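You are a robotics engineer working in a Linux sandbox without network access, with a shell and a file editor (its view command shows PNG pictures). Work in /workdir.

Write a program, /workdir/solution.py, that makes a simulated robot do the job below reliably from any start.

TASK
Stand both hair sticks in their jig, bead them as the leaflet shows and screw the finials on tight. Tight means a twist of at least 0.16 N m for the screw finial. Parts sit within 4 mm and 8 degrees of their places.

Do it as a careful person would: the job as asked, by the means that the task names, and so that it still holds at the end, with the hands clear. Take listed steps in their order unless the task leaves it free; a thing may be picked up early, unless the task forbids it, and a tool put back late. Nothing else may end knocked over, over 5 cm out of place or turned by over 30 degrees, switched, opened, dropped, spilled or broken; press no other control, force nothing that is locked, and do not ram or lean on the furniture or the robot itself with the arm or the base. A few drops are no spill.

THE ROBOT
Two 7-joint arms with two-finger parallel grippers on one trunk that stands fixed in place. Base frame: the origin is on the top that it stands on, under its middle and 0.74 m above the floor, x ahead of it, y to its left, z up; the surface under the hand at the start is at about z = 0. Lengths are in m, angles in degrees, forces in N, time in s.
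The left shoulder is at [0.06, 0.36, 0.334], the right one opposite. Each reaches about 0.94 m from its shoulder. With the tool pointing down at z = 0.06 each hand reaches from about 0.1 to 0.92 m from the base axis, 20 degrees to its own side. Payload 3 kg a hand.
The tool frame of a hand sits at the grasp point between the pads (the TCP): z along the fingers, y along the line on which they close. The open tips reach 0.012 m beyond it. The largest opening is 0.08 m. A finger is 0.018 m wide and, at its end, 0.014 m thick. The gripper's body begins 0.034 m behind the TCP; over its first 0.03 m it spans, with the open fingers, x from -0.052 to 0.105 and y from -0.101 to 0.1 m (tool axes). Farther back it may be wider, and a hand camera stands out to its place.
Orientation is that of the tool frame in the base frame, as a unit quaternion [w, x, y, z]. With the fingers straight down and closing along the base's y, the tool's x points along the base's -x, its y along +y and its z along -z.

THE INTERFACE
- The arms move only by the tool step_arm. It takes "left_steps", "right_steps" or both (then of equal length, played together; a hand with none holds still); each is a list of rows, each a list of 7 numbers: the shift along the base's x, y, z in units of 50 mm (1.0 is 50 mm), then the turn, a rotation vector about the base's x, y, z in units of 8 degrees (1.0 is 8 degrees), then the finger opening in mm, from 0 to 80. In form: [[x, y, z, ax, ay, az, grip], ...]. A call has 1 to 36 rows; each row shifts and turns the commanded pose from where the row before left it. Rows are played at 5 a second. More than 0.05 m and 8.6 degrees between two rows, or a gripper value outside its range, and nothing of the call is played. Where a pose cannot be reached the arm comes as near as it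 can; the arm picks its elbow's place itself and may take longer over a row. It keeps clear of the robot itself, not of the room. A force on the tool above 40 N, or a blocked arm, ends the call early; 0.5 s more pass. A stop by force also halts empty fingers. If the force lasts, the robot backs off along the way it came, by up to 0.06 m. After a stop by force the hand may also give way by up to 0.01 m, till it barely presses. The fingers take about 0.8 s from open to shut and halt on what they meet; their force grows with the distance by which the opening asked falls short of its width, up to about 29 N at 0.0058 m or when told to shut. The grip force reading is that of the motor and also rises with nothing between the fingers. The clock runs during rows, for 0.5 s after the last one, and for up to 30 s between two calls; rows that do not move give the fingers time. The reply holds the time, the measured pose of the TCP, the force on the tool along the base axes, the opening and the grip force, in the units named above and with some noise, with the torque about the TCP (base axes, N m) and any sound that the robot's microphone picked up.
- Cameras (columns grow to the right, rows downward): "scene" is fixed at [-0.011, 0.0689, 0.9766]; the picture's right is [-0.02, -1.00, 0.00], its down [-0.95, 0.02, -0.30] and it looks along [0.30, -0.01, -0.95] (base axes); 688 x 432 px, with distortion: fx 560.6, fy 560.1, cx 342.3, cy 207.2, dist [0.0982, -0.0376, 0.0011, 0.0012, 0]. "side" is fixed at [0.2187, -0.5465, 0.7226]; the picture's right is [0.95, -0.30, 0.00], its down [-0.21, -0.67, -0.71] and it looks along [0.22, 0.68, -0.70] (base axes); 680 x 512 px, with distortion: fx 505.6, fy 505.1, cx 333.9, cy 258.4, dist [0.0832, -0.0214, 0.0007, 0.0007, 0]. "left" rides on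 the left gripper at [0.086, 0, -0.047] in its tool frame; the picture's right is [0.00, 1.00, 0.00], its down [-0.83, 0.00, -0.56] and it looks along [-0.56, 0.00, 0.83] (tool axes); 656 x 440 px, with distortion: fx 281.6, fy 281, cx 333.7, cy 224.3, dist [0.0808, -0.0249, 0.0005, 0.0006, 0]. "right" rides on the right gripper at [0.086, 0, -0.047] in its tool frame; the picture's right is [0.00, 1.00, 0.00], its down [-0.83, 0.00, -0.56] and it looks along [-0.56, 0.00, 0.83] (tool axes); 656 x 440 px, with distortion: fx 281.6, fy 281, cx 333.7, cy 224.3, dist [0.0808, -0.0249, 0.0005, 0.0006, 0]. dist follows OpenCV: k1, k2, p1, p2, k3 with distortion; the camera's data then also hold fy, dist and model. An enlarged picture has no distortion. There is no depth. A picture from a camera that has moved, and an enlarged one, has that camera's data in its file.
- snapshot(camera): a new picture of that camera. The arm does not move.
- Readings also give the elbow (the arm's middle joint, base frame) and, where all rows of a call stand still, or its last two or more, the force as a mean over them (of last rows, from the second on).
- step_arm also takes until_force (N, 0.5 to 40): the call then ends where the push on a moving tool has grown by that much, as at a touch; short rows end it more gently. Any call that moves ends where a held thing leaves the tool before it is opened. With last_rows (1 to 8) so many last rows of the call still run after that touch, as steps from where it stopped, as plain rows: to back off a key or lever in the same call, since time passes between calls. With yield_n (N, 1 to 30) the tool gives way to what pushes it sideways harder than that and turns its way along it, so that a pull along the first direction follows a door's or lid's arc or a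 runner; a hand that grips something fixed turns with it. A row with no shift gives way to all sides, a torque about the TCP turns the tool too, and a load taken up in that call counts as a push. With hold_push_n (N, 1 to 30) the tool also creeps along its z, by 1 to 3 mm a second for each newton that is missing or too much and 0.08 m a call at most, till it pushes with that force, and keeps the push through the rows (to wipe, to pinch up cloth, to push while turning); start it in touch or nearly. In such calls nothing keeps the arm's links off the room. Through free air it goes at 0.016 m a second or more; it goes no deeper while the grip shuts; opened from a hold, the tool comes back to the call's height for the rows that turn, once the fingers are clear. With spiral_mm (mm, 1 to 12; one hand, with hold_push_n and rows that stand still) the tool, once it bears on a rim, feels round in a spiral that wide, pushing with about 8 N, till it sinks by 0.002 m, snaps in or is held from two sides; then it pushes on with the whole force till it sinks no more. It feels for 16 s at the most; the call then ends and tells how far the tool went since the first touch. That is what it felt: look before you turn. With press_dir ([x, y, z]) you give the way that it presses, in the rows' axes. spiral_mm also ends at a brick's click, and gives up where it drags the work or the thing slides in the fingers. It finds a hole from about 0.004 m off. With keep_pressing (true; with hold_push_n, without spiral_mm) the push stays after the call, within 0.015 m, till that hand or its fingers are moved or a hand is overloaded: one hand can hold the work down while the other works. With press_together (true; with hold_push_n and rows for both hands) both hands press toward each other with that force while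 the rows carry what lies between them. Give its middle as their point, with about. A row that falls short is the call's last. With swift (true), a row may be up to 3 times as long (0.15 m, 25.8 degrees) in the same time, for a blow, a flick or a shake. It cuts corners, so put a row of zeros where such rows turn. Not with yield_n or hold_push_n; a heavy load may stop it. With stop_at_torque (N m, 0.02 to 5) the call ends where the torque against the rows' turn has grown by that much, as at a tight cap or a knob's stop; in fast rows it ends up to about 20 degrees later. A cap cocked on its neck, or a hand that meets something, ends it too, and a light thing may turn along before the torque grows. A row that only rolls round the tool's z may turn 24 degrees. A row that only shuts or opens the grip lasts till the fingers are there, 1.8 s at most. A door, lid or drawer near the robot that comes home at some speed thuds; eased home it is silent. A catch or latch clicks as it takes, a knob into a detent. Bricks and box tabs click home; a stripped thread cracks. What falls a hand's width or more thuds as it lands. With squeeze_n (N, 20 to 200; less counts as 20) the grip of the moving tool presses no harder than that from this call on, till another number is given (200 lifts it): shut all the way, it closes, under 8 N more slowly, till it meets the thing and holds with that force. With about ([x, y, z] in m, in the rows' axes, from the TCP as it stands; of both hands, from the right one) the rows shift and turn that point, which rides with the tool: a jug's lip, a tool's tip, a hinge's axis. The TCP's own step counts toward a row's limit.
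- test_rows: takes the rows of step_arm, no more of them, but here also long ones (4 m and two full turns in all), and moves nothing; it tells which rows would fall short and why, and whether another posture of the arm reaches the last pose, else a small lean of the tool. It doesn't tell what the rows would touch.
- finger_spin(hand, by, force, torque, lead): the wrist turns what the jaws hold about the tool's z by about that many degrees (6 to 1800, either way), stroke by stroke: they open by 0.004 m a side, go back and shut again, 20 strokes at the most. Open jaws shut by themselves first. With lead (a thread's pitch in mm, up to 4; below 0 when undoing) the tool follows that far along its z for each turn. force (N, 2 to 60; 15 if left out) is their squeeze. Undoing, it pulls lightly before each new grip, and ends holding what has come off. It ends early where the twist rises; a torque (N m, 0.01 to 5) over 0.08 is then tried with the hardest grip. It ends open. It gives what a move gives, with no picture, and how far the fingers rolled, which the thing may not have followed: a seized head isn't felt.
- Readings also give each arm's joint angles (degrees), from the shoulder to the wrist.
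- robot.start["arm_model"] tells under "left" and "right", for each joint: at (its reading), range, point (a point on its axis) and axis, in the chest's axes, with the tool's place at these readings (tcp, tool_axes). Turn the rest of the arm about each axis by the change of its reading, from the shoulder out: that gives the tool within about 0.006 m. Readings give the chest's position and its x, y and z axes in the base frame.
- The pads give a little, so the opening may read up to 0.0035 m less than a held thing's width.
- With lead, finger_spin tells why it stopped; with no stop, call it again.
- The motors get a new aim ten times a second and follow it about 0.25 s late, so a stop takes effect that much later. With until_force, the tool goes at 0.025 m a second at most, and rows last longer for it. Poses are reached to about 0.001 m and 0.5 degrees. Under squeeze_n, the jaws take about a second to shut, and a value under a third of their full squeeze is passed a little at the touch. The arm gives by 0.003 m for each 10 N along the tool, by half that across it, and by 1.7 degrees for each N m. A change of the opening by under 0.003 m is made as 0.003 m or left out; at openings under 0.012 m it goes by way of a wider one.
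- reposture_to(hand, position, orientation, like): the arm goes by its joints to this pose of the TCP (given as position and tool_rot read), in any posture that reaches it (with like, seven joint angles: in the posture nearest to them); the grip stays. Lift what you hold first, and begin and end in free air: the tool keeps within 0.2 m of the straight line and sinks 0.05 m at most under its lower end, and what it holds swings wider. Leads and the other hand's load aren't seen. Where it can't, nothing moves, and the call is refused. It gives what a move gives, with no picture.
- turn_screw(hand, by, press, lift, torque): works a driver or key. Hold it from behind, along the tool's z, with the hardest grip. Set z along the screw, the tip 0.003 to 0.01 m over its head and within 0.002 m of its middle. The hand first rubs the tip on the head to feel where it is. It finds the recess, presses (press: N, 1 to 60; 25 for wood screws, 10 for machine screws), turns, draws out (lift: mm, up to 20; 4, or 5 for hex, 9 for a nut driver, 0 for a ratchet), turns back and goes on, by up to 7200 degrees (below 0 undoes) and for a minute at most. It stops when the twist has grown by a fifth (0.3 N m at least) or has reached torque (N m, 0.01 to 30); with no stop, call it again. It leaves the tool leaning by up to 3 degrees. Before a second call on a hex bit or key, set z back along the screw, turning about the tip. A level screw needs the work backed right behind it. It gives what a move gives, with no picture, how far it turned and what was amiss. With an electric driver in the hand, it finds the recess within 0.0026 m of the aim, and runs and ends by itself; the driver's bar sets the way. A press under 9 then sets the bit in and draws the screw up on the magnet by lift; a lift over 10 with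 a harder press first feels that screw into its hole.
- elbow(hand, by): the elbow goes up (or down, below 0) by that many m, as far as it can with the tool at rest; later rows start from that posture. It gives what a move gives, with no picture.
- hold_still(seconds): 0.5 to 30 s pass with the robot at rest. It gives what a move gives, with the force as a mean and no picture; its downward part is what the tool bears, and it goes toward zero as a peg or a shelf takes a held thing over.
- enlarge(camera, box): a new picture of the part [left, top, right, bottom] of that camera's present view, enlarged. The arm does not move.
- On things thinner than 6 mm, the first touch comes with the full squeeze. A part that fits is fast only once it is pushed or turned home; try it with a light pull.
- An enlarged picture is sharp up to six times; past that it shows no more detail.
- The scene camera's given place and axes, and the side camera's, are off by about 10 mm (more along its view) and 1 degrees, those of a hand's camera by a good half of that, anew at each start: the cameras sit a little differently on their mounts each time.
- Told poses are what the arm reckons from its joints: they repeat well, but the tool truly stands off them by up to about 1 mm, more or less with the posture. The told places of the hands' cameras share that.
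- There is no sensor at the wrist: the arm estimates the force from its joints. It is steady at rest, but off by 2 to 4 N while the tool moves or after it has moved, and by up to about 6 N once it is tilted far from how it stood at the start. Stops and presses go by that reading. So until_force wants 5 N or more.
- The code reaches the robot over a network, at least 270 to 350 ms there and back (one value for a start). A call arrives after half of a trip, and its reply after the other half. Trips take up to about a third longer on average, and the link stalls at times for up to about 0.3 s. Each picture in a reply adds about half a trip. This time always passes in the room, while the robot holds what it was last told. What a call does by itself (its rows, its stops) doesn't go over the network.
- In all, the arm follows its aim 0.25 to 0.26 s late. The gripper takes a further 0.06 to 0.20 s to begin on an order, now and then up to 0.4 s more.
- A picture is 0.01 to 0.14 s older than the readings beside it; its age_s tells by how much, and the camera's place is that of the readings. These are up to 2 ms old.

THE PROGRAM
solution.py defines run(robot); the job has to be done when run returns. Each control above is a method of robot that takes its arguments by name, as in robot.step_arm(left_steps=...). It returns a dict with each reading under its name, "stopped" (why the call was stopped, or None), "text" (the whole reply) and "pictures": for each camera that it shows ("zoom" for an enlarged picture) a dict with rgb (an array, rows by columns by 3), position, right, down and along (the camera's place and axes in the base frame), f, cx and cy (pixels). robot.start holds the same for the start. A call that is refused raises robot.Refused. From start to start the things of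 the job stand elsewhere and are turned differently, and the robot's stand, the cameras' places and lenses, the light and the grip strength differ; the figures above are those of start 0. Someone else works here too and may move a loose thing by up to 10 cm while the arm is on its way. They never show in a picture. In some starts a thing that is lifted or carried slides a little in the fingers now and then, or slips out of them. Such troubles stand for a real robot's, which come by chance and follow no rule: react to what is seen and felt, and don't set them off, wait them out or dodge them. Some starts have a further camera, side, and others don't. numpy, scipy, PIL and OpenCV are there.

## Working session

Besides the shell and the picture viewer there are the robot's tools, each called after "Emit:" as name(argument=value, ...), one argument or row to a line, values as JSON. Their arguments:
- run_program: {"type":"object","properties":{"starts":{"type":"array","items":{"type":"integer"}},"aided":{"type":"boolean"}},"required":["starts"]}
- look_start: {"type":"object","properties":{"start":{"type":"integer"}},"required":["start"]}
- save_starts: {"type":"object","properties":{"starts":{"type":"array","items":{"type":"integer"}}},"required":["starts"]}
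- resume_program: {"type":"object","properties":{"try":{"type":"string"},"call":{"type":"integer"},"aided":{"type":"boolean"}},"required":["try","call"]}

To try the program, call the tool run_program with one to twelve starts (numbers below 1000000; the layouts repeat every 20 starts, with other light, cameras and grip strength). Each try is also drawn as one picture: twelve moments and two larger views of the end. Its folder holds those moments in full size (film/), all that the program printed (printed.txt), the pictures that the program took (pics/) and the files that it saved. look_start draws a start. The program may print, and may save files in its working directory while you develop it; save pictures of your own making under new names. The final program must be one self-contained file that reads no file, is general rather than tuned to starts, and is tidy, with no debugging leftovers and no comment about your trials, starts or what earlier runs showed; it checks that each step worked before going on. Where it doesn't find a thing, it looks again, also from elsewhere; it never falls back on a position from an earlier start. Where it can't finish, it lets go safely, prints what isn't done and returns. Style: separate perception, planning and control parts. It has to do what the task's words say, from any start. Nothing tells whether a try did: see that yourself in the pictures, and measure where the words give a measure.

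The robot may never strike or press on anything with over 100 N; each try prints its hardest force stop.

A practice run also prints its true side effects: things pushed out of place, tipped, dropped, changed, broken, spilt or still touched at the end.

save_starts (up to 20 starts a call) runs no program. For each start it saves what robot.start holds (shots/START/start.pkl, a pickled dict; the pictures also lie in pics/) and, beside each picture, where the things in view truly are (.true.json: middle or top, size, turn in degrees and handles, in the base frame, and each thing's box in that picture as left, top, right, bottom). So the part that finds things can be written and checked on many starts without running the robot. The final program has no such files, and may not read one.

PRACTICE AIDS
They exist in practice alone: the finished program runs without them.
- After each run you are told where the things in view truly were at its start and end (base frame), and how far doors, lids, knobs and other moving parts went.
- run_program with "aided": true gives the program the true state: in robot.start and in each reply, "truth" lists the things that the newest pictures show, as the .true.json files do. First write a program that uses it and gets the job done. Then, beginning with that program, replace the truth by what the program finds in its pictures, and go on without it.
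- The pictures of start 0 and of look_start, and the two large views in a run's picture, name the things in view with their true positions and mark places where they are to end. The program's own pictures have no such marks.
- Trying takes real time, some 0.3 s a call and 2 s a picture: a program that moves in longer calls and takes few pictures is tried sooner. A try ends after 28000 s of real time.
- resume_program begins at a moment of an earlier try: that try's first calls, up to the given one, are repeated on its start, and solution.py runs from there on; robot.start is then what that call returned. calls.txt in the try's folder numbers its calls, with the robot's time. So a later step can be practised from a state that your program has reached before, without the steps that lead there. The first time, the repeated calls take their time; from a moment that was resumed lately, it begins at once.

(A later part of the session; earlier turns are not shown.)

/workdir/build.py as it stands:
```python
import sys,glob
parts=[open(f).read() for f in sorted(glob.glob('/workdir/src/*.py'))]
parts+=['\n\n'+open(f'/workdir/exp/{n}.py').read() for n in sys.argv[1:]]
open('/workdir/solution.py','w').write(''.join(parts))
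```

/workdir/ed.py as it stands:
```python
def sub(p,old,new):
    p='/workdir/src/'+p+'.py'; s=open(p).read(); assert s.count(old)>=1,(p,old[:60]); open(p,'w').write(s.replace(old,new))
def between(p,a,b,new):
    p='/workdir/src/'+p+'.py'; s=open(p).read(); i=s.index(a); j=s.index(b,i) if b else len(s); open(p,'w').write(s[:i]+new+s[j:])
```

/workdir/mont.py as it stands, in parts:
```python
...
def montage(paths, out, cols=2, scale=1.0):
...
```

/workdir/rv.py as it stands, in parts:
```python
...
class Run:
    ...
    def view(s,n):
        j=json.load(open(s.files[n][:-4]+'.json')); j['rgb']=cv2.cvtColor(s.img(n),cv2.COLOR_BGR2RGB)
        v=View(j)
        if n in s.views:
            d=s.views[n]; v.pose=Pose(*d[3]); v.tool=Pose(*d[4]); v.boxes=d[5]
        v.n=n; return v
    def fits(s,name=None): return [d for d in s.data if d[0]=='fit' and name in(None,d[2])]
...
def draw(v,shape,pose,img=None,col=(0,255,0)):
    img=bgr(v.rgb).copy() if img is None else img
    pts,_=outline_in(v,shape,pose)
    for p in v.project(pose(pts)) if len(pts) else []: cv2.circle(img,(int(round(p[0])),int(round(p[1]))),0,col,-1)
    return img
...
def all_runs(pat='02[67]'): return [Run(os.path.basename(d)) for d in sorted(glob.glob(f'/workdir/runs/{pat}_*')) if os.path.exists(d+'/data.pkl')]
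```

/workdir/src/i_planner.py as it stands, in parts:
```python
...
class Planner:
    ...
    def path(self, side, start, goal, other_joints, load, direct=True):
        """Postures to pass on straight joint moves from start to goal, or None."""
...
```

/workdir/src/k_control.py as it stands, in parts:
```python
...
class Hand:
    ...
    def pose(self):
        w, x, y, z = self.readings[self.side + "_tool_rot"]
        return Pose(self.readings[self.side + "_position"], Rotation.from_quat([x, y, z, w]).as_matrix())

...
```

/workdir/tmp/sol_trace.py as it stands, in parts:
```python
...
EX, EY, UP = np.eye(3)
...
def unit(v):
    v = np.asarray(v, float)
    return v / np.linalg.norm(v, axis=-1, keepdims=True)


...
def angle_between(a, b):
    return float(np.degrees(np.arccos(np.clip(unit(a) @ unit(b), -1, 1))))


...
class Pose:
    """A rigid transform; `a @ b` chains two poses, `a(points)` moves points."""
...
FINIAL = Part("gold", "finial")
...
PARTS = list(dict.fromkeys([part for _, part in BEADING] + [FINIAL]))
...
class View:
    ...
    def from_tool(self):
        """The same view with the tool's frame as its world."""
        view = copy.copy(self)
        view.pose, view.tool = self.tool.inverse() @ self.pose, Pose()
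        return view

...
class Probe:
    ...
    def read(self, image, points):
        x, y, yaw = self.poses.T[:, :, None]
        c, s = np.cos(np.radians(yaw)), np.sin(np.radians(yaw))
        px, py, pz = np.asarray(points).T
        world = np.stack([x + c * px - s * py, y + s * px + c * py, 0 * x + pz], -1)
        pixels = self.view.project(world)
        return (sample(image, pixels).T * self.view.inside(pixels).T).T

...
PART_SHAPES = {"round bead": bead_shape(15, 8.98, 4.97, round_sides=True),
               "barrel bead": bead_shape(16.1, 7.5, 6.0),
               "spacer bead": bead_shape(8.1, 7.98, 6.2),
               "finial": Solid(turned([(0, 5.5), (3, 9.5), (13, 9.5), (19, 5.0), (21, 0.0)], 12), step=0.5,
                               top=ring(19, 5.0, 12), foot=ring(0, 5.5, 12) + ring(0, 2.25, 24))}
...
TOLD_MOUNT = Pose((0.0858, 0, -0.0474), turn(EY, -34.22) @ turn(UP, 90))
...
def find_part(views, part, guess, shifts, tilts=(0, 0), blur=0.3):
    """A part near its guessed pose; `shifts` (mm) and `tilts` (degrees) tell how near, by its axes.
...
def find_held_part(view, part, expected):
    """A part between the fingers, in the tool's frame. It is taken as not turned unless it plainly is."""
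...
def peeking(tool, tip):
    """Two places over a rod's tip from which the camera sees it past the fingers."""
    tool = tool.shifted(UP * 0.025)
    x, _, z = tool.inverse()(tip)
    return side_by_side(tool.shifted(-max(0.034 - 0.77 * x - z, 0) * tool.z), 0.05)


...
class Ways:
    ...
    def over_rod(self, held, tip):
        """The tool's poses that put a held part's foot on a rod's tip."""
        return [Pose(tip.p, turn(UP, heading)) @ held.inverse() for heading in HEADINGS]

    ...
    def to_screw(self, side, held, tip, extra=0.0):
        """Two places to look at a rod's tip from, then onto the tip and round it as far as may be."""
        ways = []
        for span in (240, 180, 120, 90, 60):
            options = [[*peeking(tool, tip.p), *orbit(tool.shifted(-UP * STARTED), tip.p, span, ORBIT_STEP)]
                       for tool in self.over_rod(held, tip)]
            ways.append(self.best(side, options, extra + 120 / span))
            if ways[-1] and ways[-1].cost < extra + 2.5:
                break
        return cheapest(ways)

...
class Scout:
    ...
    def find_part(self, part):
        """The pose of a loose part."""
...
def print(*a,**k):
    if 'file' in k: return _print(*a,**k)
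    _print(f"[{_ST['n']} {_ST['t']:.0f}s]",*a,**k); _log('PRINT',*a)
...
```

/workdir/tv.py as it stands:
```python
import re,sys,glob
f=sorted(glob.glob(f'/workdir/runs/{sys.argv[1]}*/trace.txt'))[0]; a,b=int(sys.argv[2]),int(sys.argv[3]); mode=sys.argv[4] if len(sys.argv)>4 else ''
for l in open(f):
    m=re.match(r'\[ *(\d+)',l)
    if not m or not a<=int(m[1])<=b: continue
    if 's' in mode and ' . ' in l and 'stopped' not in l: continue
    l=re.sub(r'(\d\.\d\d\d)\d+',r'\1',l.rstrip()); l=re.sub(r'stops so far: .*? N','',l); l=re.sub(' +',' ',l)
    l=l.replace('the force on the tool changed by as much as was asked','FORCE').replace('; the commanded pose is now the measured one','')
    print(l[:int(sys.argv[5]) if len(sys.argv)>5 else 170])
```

```bash
cd /workdir; cat src/f_fit.py | sed -n 1,113p; python3 - <<E
exec(open('rv.py').read())
ims=[]
for name,n in (('031_start141',234),('031_start146',236)):
    r=Run(name); f=[f for f in r.fits('find_held_part') if f[1]==n][0]
    part=[p for p in PARTS if str(p)==f[4][0]][0]; expected=Pose(*f[5][0]); view=r.view(n).from_tool()
    bore = unit(expected.z * (1, 0, 1))
    guess = Pose(expected(part.middle) * (1, 0, 1), np.array([np.cross(EY, bore), EY, bore]).T) @ Pose(-part.middle)
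    steady = find_part([view], part, guess, (2.5, 1.0, 2.5))
    loose = find_part([view], part, guess, (7, 1.0, 7), (3, 32), blur=0.5)
    mid = find_part([view], part, guess, (2.5, 1.0, 2.5), (3, 16), blur=0.4)
    for k,x in dict(steady=steady,loose=loose,mid=mid).items():
        print(name,k,'%.2f'%x.support,np.round(x.pose(part.middle)*1000,1),np.round(x.pose.z,2))
        ims.append(draw(view,PART_SHAPES[part.kind],x.pose)[90:400,170:490])
montage(ims,'tmp/m.png',3,1.3)
E
```

```text
# ======================================================================================
# Perception: fitting the outline of a known shape to the edges in pictures
# ======================================================================================

@dataclass
class Fit:
    """A shape's pose, and the share of its outline that lies on edges."""
    pose: Pose
    support: float


def outline_in(view, shape, pose):
    """The points and tangents (shape frame) of the part of a shape's outline that a view shows."""
    points, tangents = shape.outline(pose.inverse()(view.pose.p))
    placed = pose(points)
    shown = view.inside(view.project(placed), 4) & ~view.hides(placed)
    return points[shown], tangents[shown]


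def pixels_and_normals(view, points, tangents):
    pixels = view.project(points)
    along = view.project(points + 1e-4 * tangents) - pixels
    return pixels, unit(along[..., ::-1] * (1, -1) + 1e-9)


def nearest_edges(view, pixels, normals, reach):
    """For each pixel: how far along its normal a clear edge lies, and whether there is one."""
    step = 0.5
    offsets = np.arange(-reach - 1, reach + 1 + step / 2, step)
    lines = pixels[:, None] + offsets[:, None] * normals[:, None]
    along = (normals[:, ::-1] * (1, -1))[:, None]
    colours = np.mean([sample(view.smooth, lines + shift * along) for shift in (-1.5, 0, 1.5)], 0)
    slope = np.linalg.norm(colours[:, 2:] - colours[:, :-2], axis=-1) / (2 * step)
    before, here, after = slope[:, :-2], slope[:, 1:-1], slope[:, 2:]
    offsets = offsets[2:-2]
    peaks = here * ((here > before) & (here >= after))
    pick = np.arange(len(pixels)), np.argmax(peaks * np.exp(-0.5 * (offsets / reach) ** 2), 1)
    bend = np.minimum(before[pick] - 2 * here[pick] + after[pick], -1e-6)
    return offsets[pick[1]] + step * np.clip(0.5 * (before[pick] - after[pick]) / bend, -1, 1), peaks[pick] > 3.0


def nudged(pose, twist, pivot):
    """A pose moved along and turned about its own axes, which pass through the pivot."""
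    move = Pose.small(twist)
    return pose @ move.shifted(pivot - move.rot @ pivot)


def fit_outline(sightings, guess, spread, pivot=ORIGIN, reaches=(8, 5, 3, 2)):
    """Moves a shape till its outline lies on the edges of all views.

    `sightings` pairs each view with the shape as it shows there. `spread` tells how far the pose
    may be from the guess: mm along and degrees about the shape's own axes.
    """
    stiffness = np.diag(1 / np.maximum(spread, 1e-3) ** 2)
    twist = np.zeros(6)
    support = 0.0
    for reach in reaches:
        pose = nudged(guess, twist, pivot)
        matches, count = [], 0
        for view, shape in sightings:
            points, tangents = outline_in(view, shape, pose)
            if len(points):
                pixels, normals = pixels_and_normals(view, pose(points), tangents @ pose.rot.T)
                offsets, clear = nearest_edges(view, pixels, normals, reach)
                matches.append((view, points[clear], (pixels + offsets[:, None] * normals)[clear], normals[clear]))
                count += len(points)
        if sum(len(match[1]) for match in matches) < 8:
            return Fit(guess, 0.0)

        def misses(tried):
            moved = nudged(guess, tried, pivot)
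            return np.concatenate([((view.project(moved(points)) - edges) * normals).sum(1)
                                   for view, points, edges, normals in matches])

        for _ in range(3):
            now = misses(twist)
            jacobian = np.stack([(misses(twist + 1e-3 * axis) - now) / 1e-3 for axis in np.eye(6)], 1)
            weighted = jacobian.T / (1 + (now / max(0.5, reach / 4)) ** 2)
            twist = twist - np.linalg.solve(weighted @ jacobian + stiffness, weighted @ now + stiffness @ twist)
        support = np.sum(abs(misses(twist)) < 1.2) / count
    return Fit(nudged(guess, twist, pivot), float(support))


def grid(*spans):
    """All twists (mm, degrees) on a grid; each span is (axis, half range, step)."""
    axes = [np.linspace(-half, half, 2 * int(np.ceil(half / step)) + 1) for _, half, step in spans]
    twists = np.zeros((int(np.prod([len(axis) for axis in axes])), 6))
    twists[:, [span[0] for span in spans]] = np.stack(np.meshgrid(*axes), -1).reshape(len(twists), -1)
    return twists


def scan(sightings, guess, twists, blur, pivot=ORIGIN):
    """The pose, among small moves of the guess, whose outline meets the most edges."""
    rots = guess.rot @ Rotation.from_rotvec(np.radians(twists[:, 3:])).as_matrix()
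    places = guess(twists[:, :3] * MM + pivot) - rots @ pivot
    scores = np.zeros(len(twists))
    for view, shape in sightings:
        points, tangents = outline_in(view, shape, guess)
        if not len(points):
            continue
        every = len(points) // 160 + 1
        points, tangents = points[::every], tangents[::every]
        slopes = view.slopes(blur * MM * view.scale(guess(points.mean(0))))
        for part in np.array_split(np.arange(len(twists)), len(twists) // 3000 + 1):
            moved = points @ rots[part].transpose(0, 2, 1) + places[part, None]
            pixels, normals = pixels_and_normals(view, moved, tangents @ rots[part].transpose(0, 2, 1))
            xx, xy, yy = np.moveaxis(sample(slopes, pixels), -1, 0)
            across = xx * normals[..., 0] ** 2 + 2 * xy * normals[..., 0] * normals[..., 1] + yy * normals[..., 1] ** 2
            clear = np.sqrt(np.maximum(across, 0)) - np.sqrt(np.maximum(xx + yy - across, 0))
            scores[part] += (np.maximum(clear, 0) / (abs(clear) + 20) * view.inside(pixels)).sum(1)
    return nudged(guess, twists[np.argmax(scores)], pivot)
031_start141 steady 0.40 [-3.1  0.1  5.3] [-0.24 -0.   -0.97]
031_start141 loose 0.60 [-6.4  0.2  8.4] [-0.43 -0.01 -0.9 ]
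031_start141 mid 0.93 [-2.5 -0.   4.7] [-0.36 -0.   -0.93]
031_start146 steady 0.60 [ 1.4 -0.2  3.8] [-0.24 -0.   -0.97]
031_start146 loose 0.43 [3.9 0.1 2.8] [-0.4  -0.03 -0.92]
031_start146 mid 0.61 [ 1.2 -0.1  4. ] [-0.29 -0.   -0.96]
```

View /workdir/tmp/m.png

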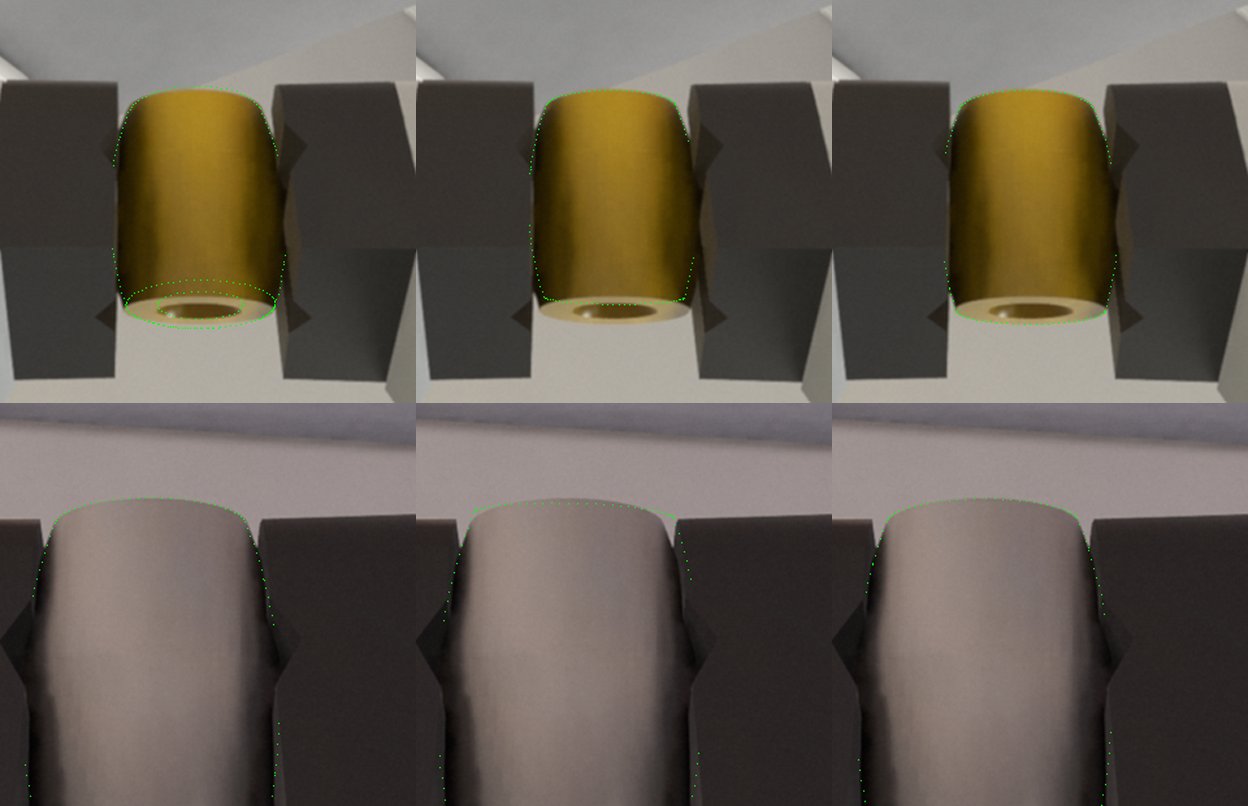

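```bash
cd /workdir; python3 - <<'E'
exec(open('ed.py').read())
sub('gb_find','''    loose = find_part([view], part, guess, (7, 1.0, 7), (3, 32), blur=0.5)
''','''    loose = max(find_part([view], part, guess, (3, 1.0, 3), (3, 16), blur=0.4),
                find_part([view], part, guess, (7, 1.0, 7), (3, 32), blur=0.5), key=lambda fit: fit.support)
''')
sub('j_ways','''        """Two places to look at a rod's tip from, then onto the tip and round it as far as may be."""
        ways = []
''','''        """Two places to look at a rod's tip from, then onto the tip and round it as far as may be.

        There is none for a camera that is so low that the beads hide the tip from it.
        """
        eye = peeking(self.over_rod(held, tip)[0], tip.p)[0] @ TOLD_MOUNT
        if unit(eye.p - tip.p)[2] < -0.3:
            return None
        ways = []
''')
E
python3 - <<E
exec(open('rv.py').read())
n=0
for r in all_runs('029')+all_runs('031')+all_runs('028')+all_runs('027'):
    for f in r.fits('find_held_part'):
        part=[p for p in PARTS if str(p)==f[4][0]][0]
        g=Pose(*f[5][0]); p=Pose(*f[6]); new=find_held_part(r.view(f[1]),part,g); n+=1
        dp=np.linalg.norm(new.pose.p-p.p)*1000; da=angle_between(new.pose.z,p.z)
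        if dp>0.8 or da>3: print(os.path.basename(r.dir),f[1],part,'old %.2f new %.2f'%(f[7],new.support),'foot moved %.1f'%dp,'turn vs guess old %.0f new %.0f'%(angle_between(g.z,p.z),angle_between(g.z,new.pose.z)),np.round((new.pose(part.middle)-g(part.middle))*1000,1),flush=True)
print(n)
E
```

```text
031_start141 234 yellow barrel bead old 0.60 new 0.92 foot moved 4.7 turn vs guess old 12 new 7 [-3.2 -0.4  0.8]
028_start106 382 gold finial old 0.67 new 0.85 foot moved 4.1 turn vs guess old 0 new 0 [ 1.4  0.1 -1.5]
028_start106 391 gold finial old 0.66 new 0.83 foot moved 3.9 turn vs guess old 0 new 0 [ 3.2  0.1 -2.4]
028_start106 400 gold finial old 0.66 new 0.81 foot moved 4.0 turn vs guess old 0 new 0 [ 3.1  0.1 -2.3]
028_start106 409 gold finial old 0.65 new 0.80 foot moved 4.0 turn vs guess old 0 new 0 [ 3.2  0.1 -2.4]
028_start106 418 gold finial old 0.59 new 0.81 foot moved 4.2 turn vs guess old 0 new 0 [ 3.2  0.1 -2.4]
028_start106 427 gold finial old 0.64 new 0.83 foot moved 3.2 turn vs guess old 0 new 0 [ 3.4  0.1 -2.6]
027_start88 610 gold finial old 0.41 new 0.61 foot moved 15.1 turn vs guess old 27 new 16 [-0.1  0.   0. ]
027_start92 397 red round bead old 0.73 new 0.79 foot moved 0.4 turn vs guess old 0 new 3 [-0.4  0.3  0. ]
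027_start92 1165 gold finial old 0.67 new 0.81 foot moved 1.0 turn vs guess old 0 new 0 [-0.1  0.   0.1]
586
```

```bash
cd /workdir; python3 tv.py 028_start106 368 440 s 150 | head -40; python3 - <<E
exec(open('rv.py').read())
ims=[]
r=Run('028_start106')
for f in r.fits('find_held_part'):
    if f[1] in (382,400):
        part=FINIAL; g=Pose(*f[5][0]); view=r.view(f[1]); new=find_held_part(view,part,g)
        for p in (Pose(*f[6]),new.pose): ims.append(draw(view.from_tool(),PART_SHAPES[part.kind],p)[60:420,150:510])
montage(ims,'tmp/m.png',4,0.95)
E
```

```text
[370 718.9] find_part_again gold finial [370] sup 0.95 p (372.6 210.5 20.5) z [0. 0. 1.] yaw 15.0 0.1s
[373 725.7] to_screw left way left cost 3.16 n 6 p (265.1 454.4 231.2) z [-0.2 -0.29 -0.93] j [ 14. -57. -50. 168. -27. 78. -127.] 1.2s
[381 737.6] find_rod_tip purple round bead [379, 381] sup 0.72 p (286.2 440.2 195.3) z [0. 0. 1.] yaw 0.0 0.5s
[382 737.6] find_held_part gold finial [382] sup 0.67 p (1.8 -0.1 11.7) z [-0.355 -0. -0.935] yaw 168.5 0.2s
[384 742.9] . l step _sor2/set_on_rod (287.6 442.3 205.8) g17.9 F [-2.0, -0.2, 0.0] Mz 0.18 gf 43.6 stopped in row 4 (left hand): FORCE; the commanded
[386 744.4] PRINT lifted right False
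[390 748.8] find_rod_tip purple round bead [388, 390] sup 0.94 p (285.6 439.9 195.3) z [0. 0. 1.] yaw 0.0 0.4s
[391 748.8] find_held_part gold finial [391] sup 0.66 p (1.9 -0.0 11.6) z [-0.355 0. -0.935] yaw 172.9 0.2s
[393 754.1] . l step _sor2/set_on_rod (287.2 441.8 205.6) g17.9 F [1.2, -1.1, 1.0] Mz -0.05 gf 43.7 stopped in row 4 (left hand): FORCE; the commanded
[395 755.5] PRINT lifted right False
[399 760.1] find_rod_tip purple round bead [397, 399] sup 0.91 p (285.2 439.6 195.2) z [0. 0. 1.] yaw 0.0 0.4s
[400 760.1] find_held_part gold finial [400] sup 0.66 p (1.7 -0.1 11.7) z [-0.355 -0. -0.935] yaw 168.1 0.2s
[402 765.5] . l step _sor2/set_on_rod (288.1 441.8 205.5) g17.9 F [-0.9, -1.6, 0.2] Mz -0.07 gf 44.3 stopped in row 4 (left hand): FORCE; the commande
[404 767.0] PRINT lifted right False
[408 771.2] find_rod_tip purple round bead [406, 408] sup 0.98 p (285.5 439.9 195.1) z [0. 0. 1.] yaw 0.0 0.5s
[409 771.2] find_held_part gold finial [409] sup 0.65 p (1.7 -0.1 11.7) z [-0.355 -0. -0.935] yaw 168.4 0.2s
[411 776.6] . l step _sor2/set_on_rod (285.3 441.5 205.5) g17.9 F [0.7, -1.5, 1.8] Mz 0.01 gf 44.4 stopped in row 5 (left hand): FORCE; the commanded 
[413 778.1] PRINT lifted right False
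[417 782.4] find_rod_tip purple round bead [415, 417] sup 0.97 p (286.7 439.9 195.4) z [0. 0. 1.] yaw 0.0 0.5s
[418 782.4] find_held_part gold finial [418] sup 0.59 p (1.6 -0.1 11.8) z [-0.355 0. -0.935] yaw 175.6 0.2s
[420 787.8] . l step _sor2/set_on_rod (288.5 444.2 205.6) g17.9 F [-0.8, -1.0, 1.3] Mz -0.08 gf 43.7 stopped in row 5 (left hand): FORCE; the commande
[422 789.4] PRINT lifted right False
[426 794.0] find_rod_tip purple round bead [424, 426] sup 0.74 p (285.4 439.9 195.4) z [0. 0. 1.] yaw 0.0 0.4s
[427 794.0] find_held_part gold finial [427] sup 0.64 p (2.5 0.1 11.1) z [-0.355 0. -0.935] yaw 173.2 0.2s
[429 799.7] . l step _sor2/set_on_rod (286.1 439.8 202.4) g17.9 F [0.1, -1.7, 0.4] Mz -0.14 gf 43.6 stopped in row 6 (left hand): FORCE; the commanded
[431 801.1] PRINT lifted right True
[432 805.0] . l step _sor2/set_on_rod (286.2 440.2 202.6) g17.9 F [-0.9, -1.0, 2.0] Mz -0.06 gf 44.7 stopped in row 11 (left hand): FORCE; the command
[434 809.1] let_go 0.010 0.0s
[438 817.6] let_go 0.010 0.0s
```

View /workdir/tmp/m.png

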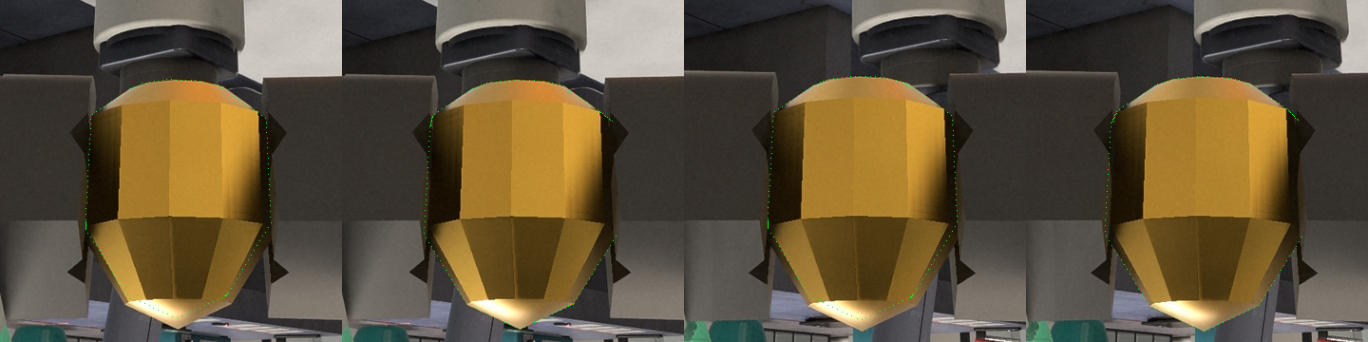

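```bash
cd /workdir; python3 build.py trace; awk 'length>120' src/*.py | head
```

```text
(no output)
```

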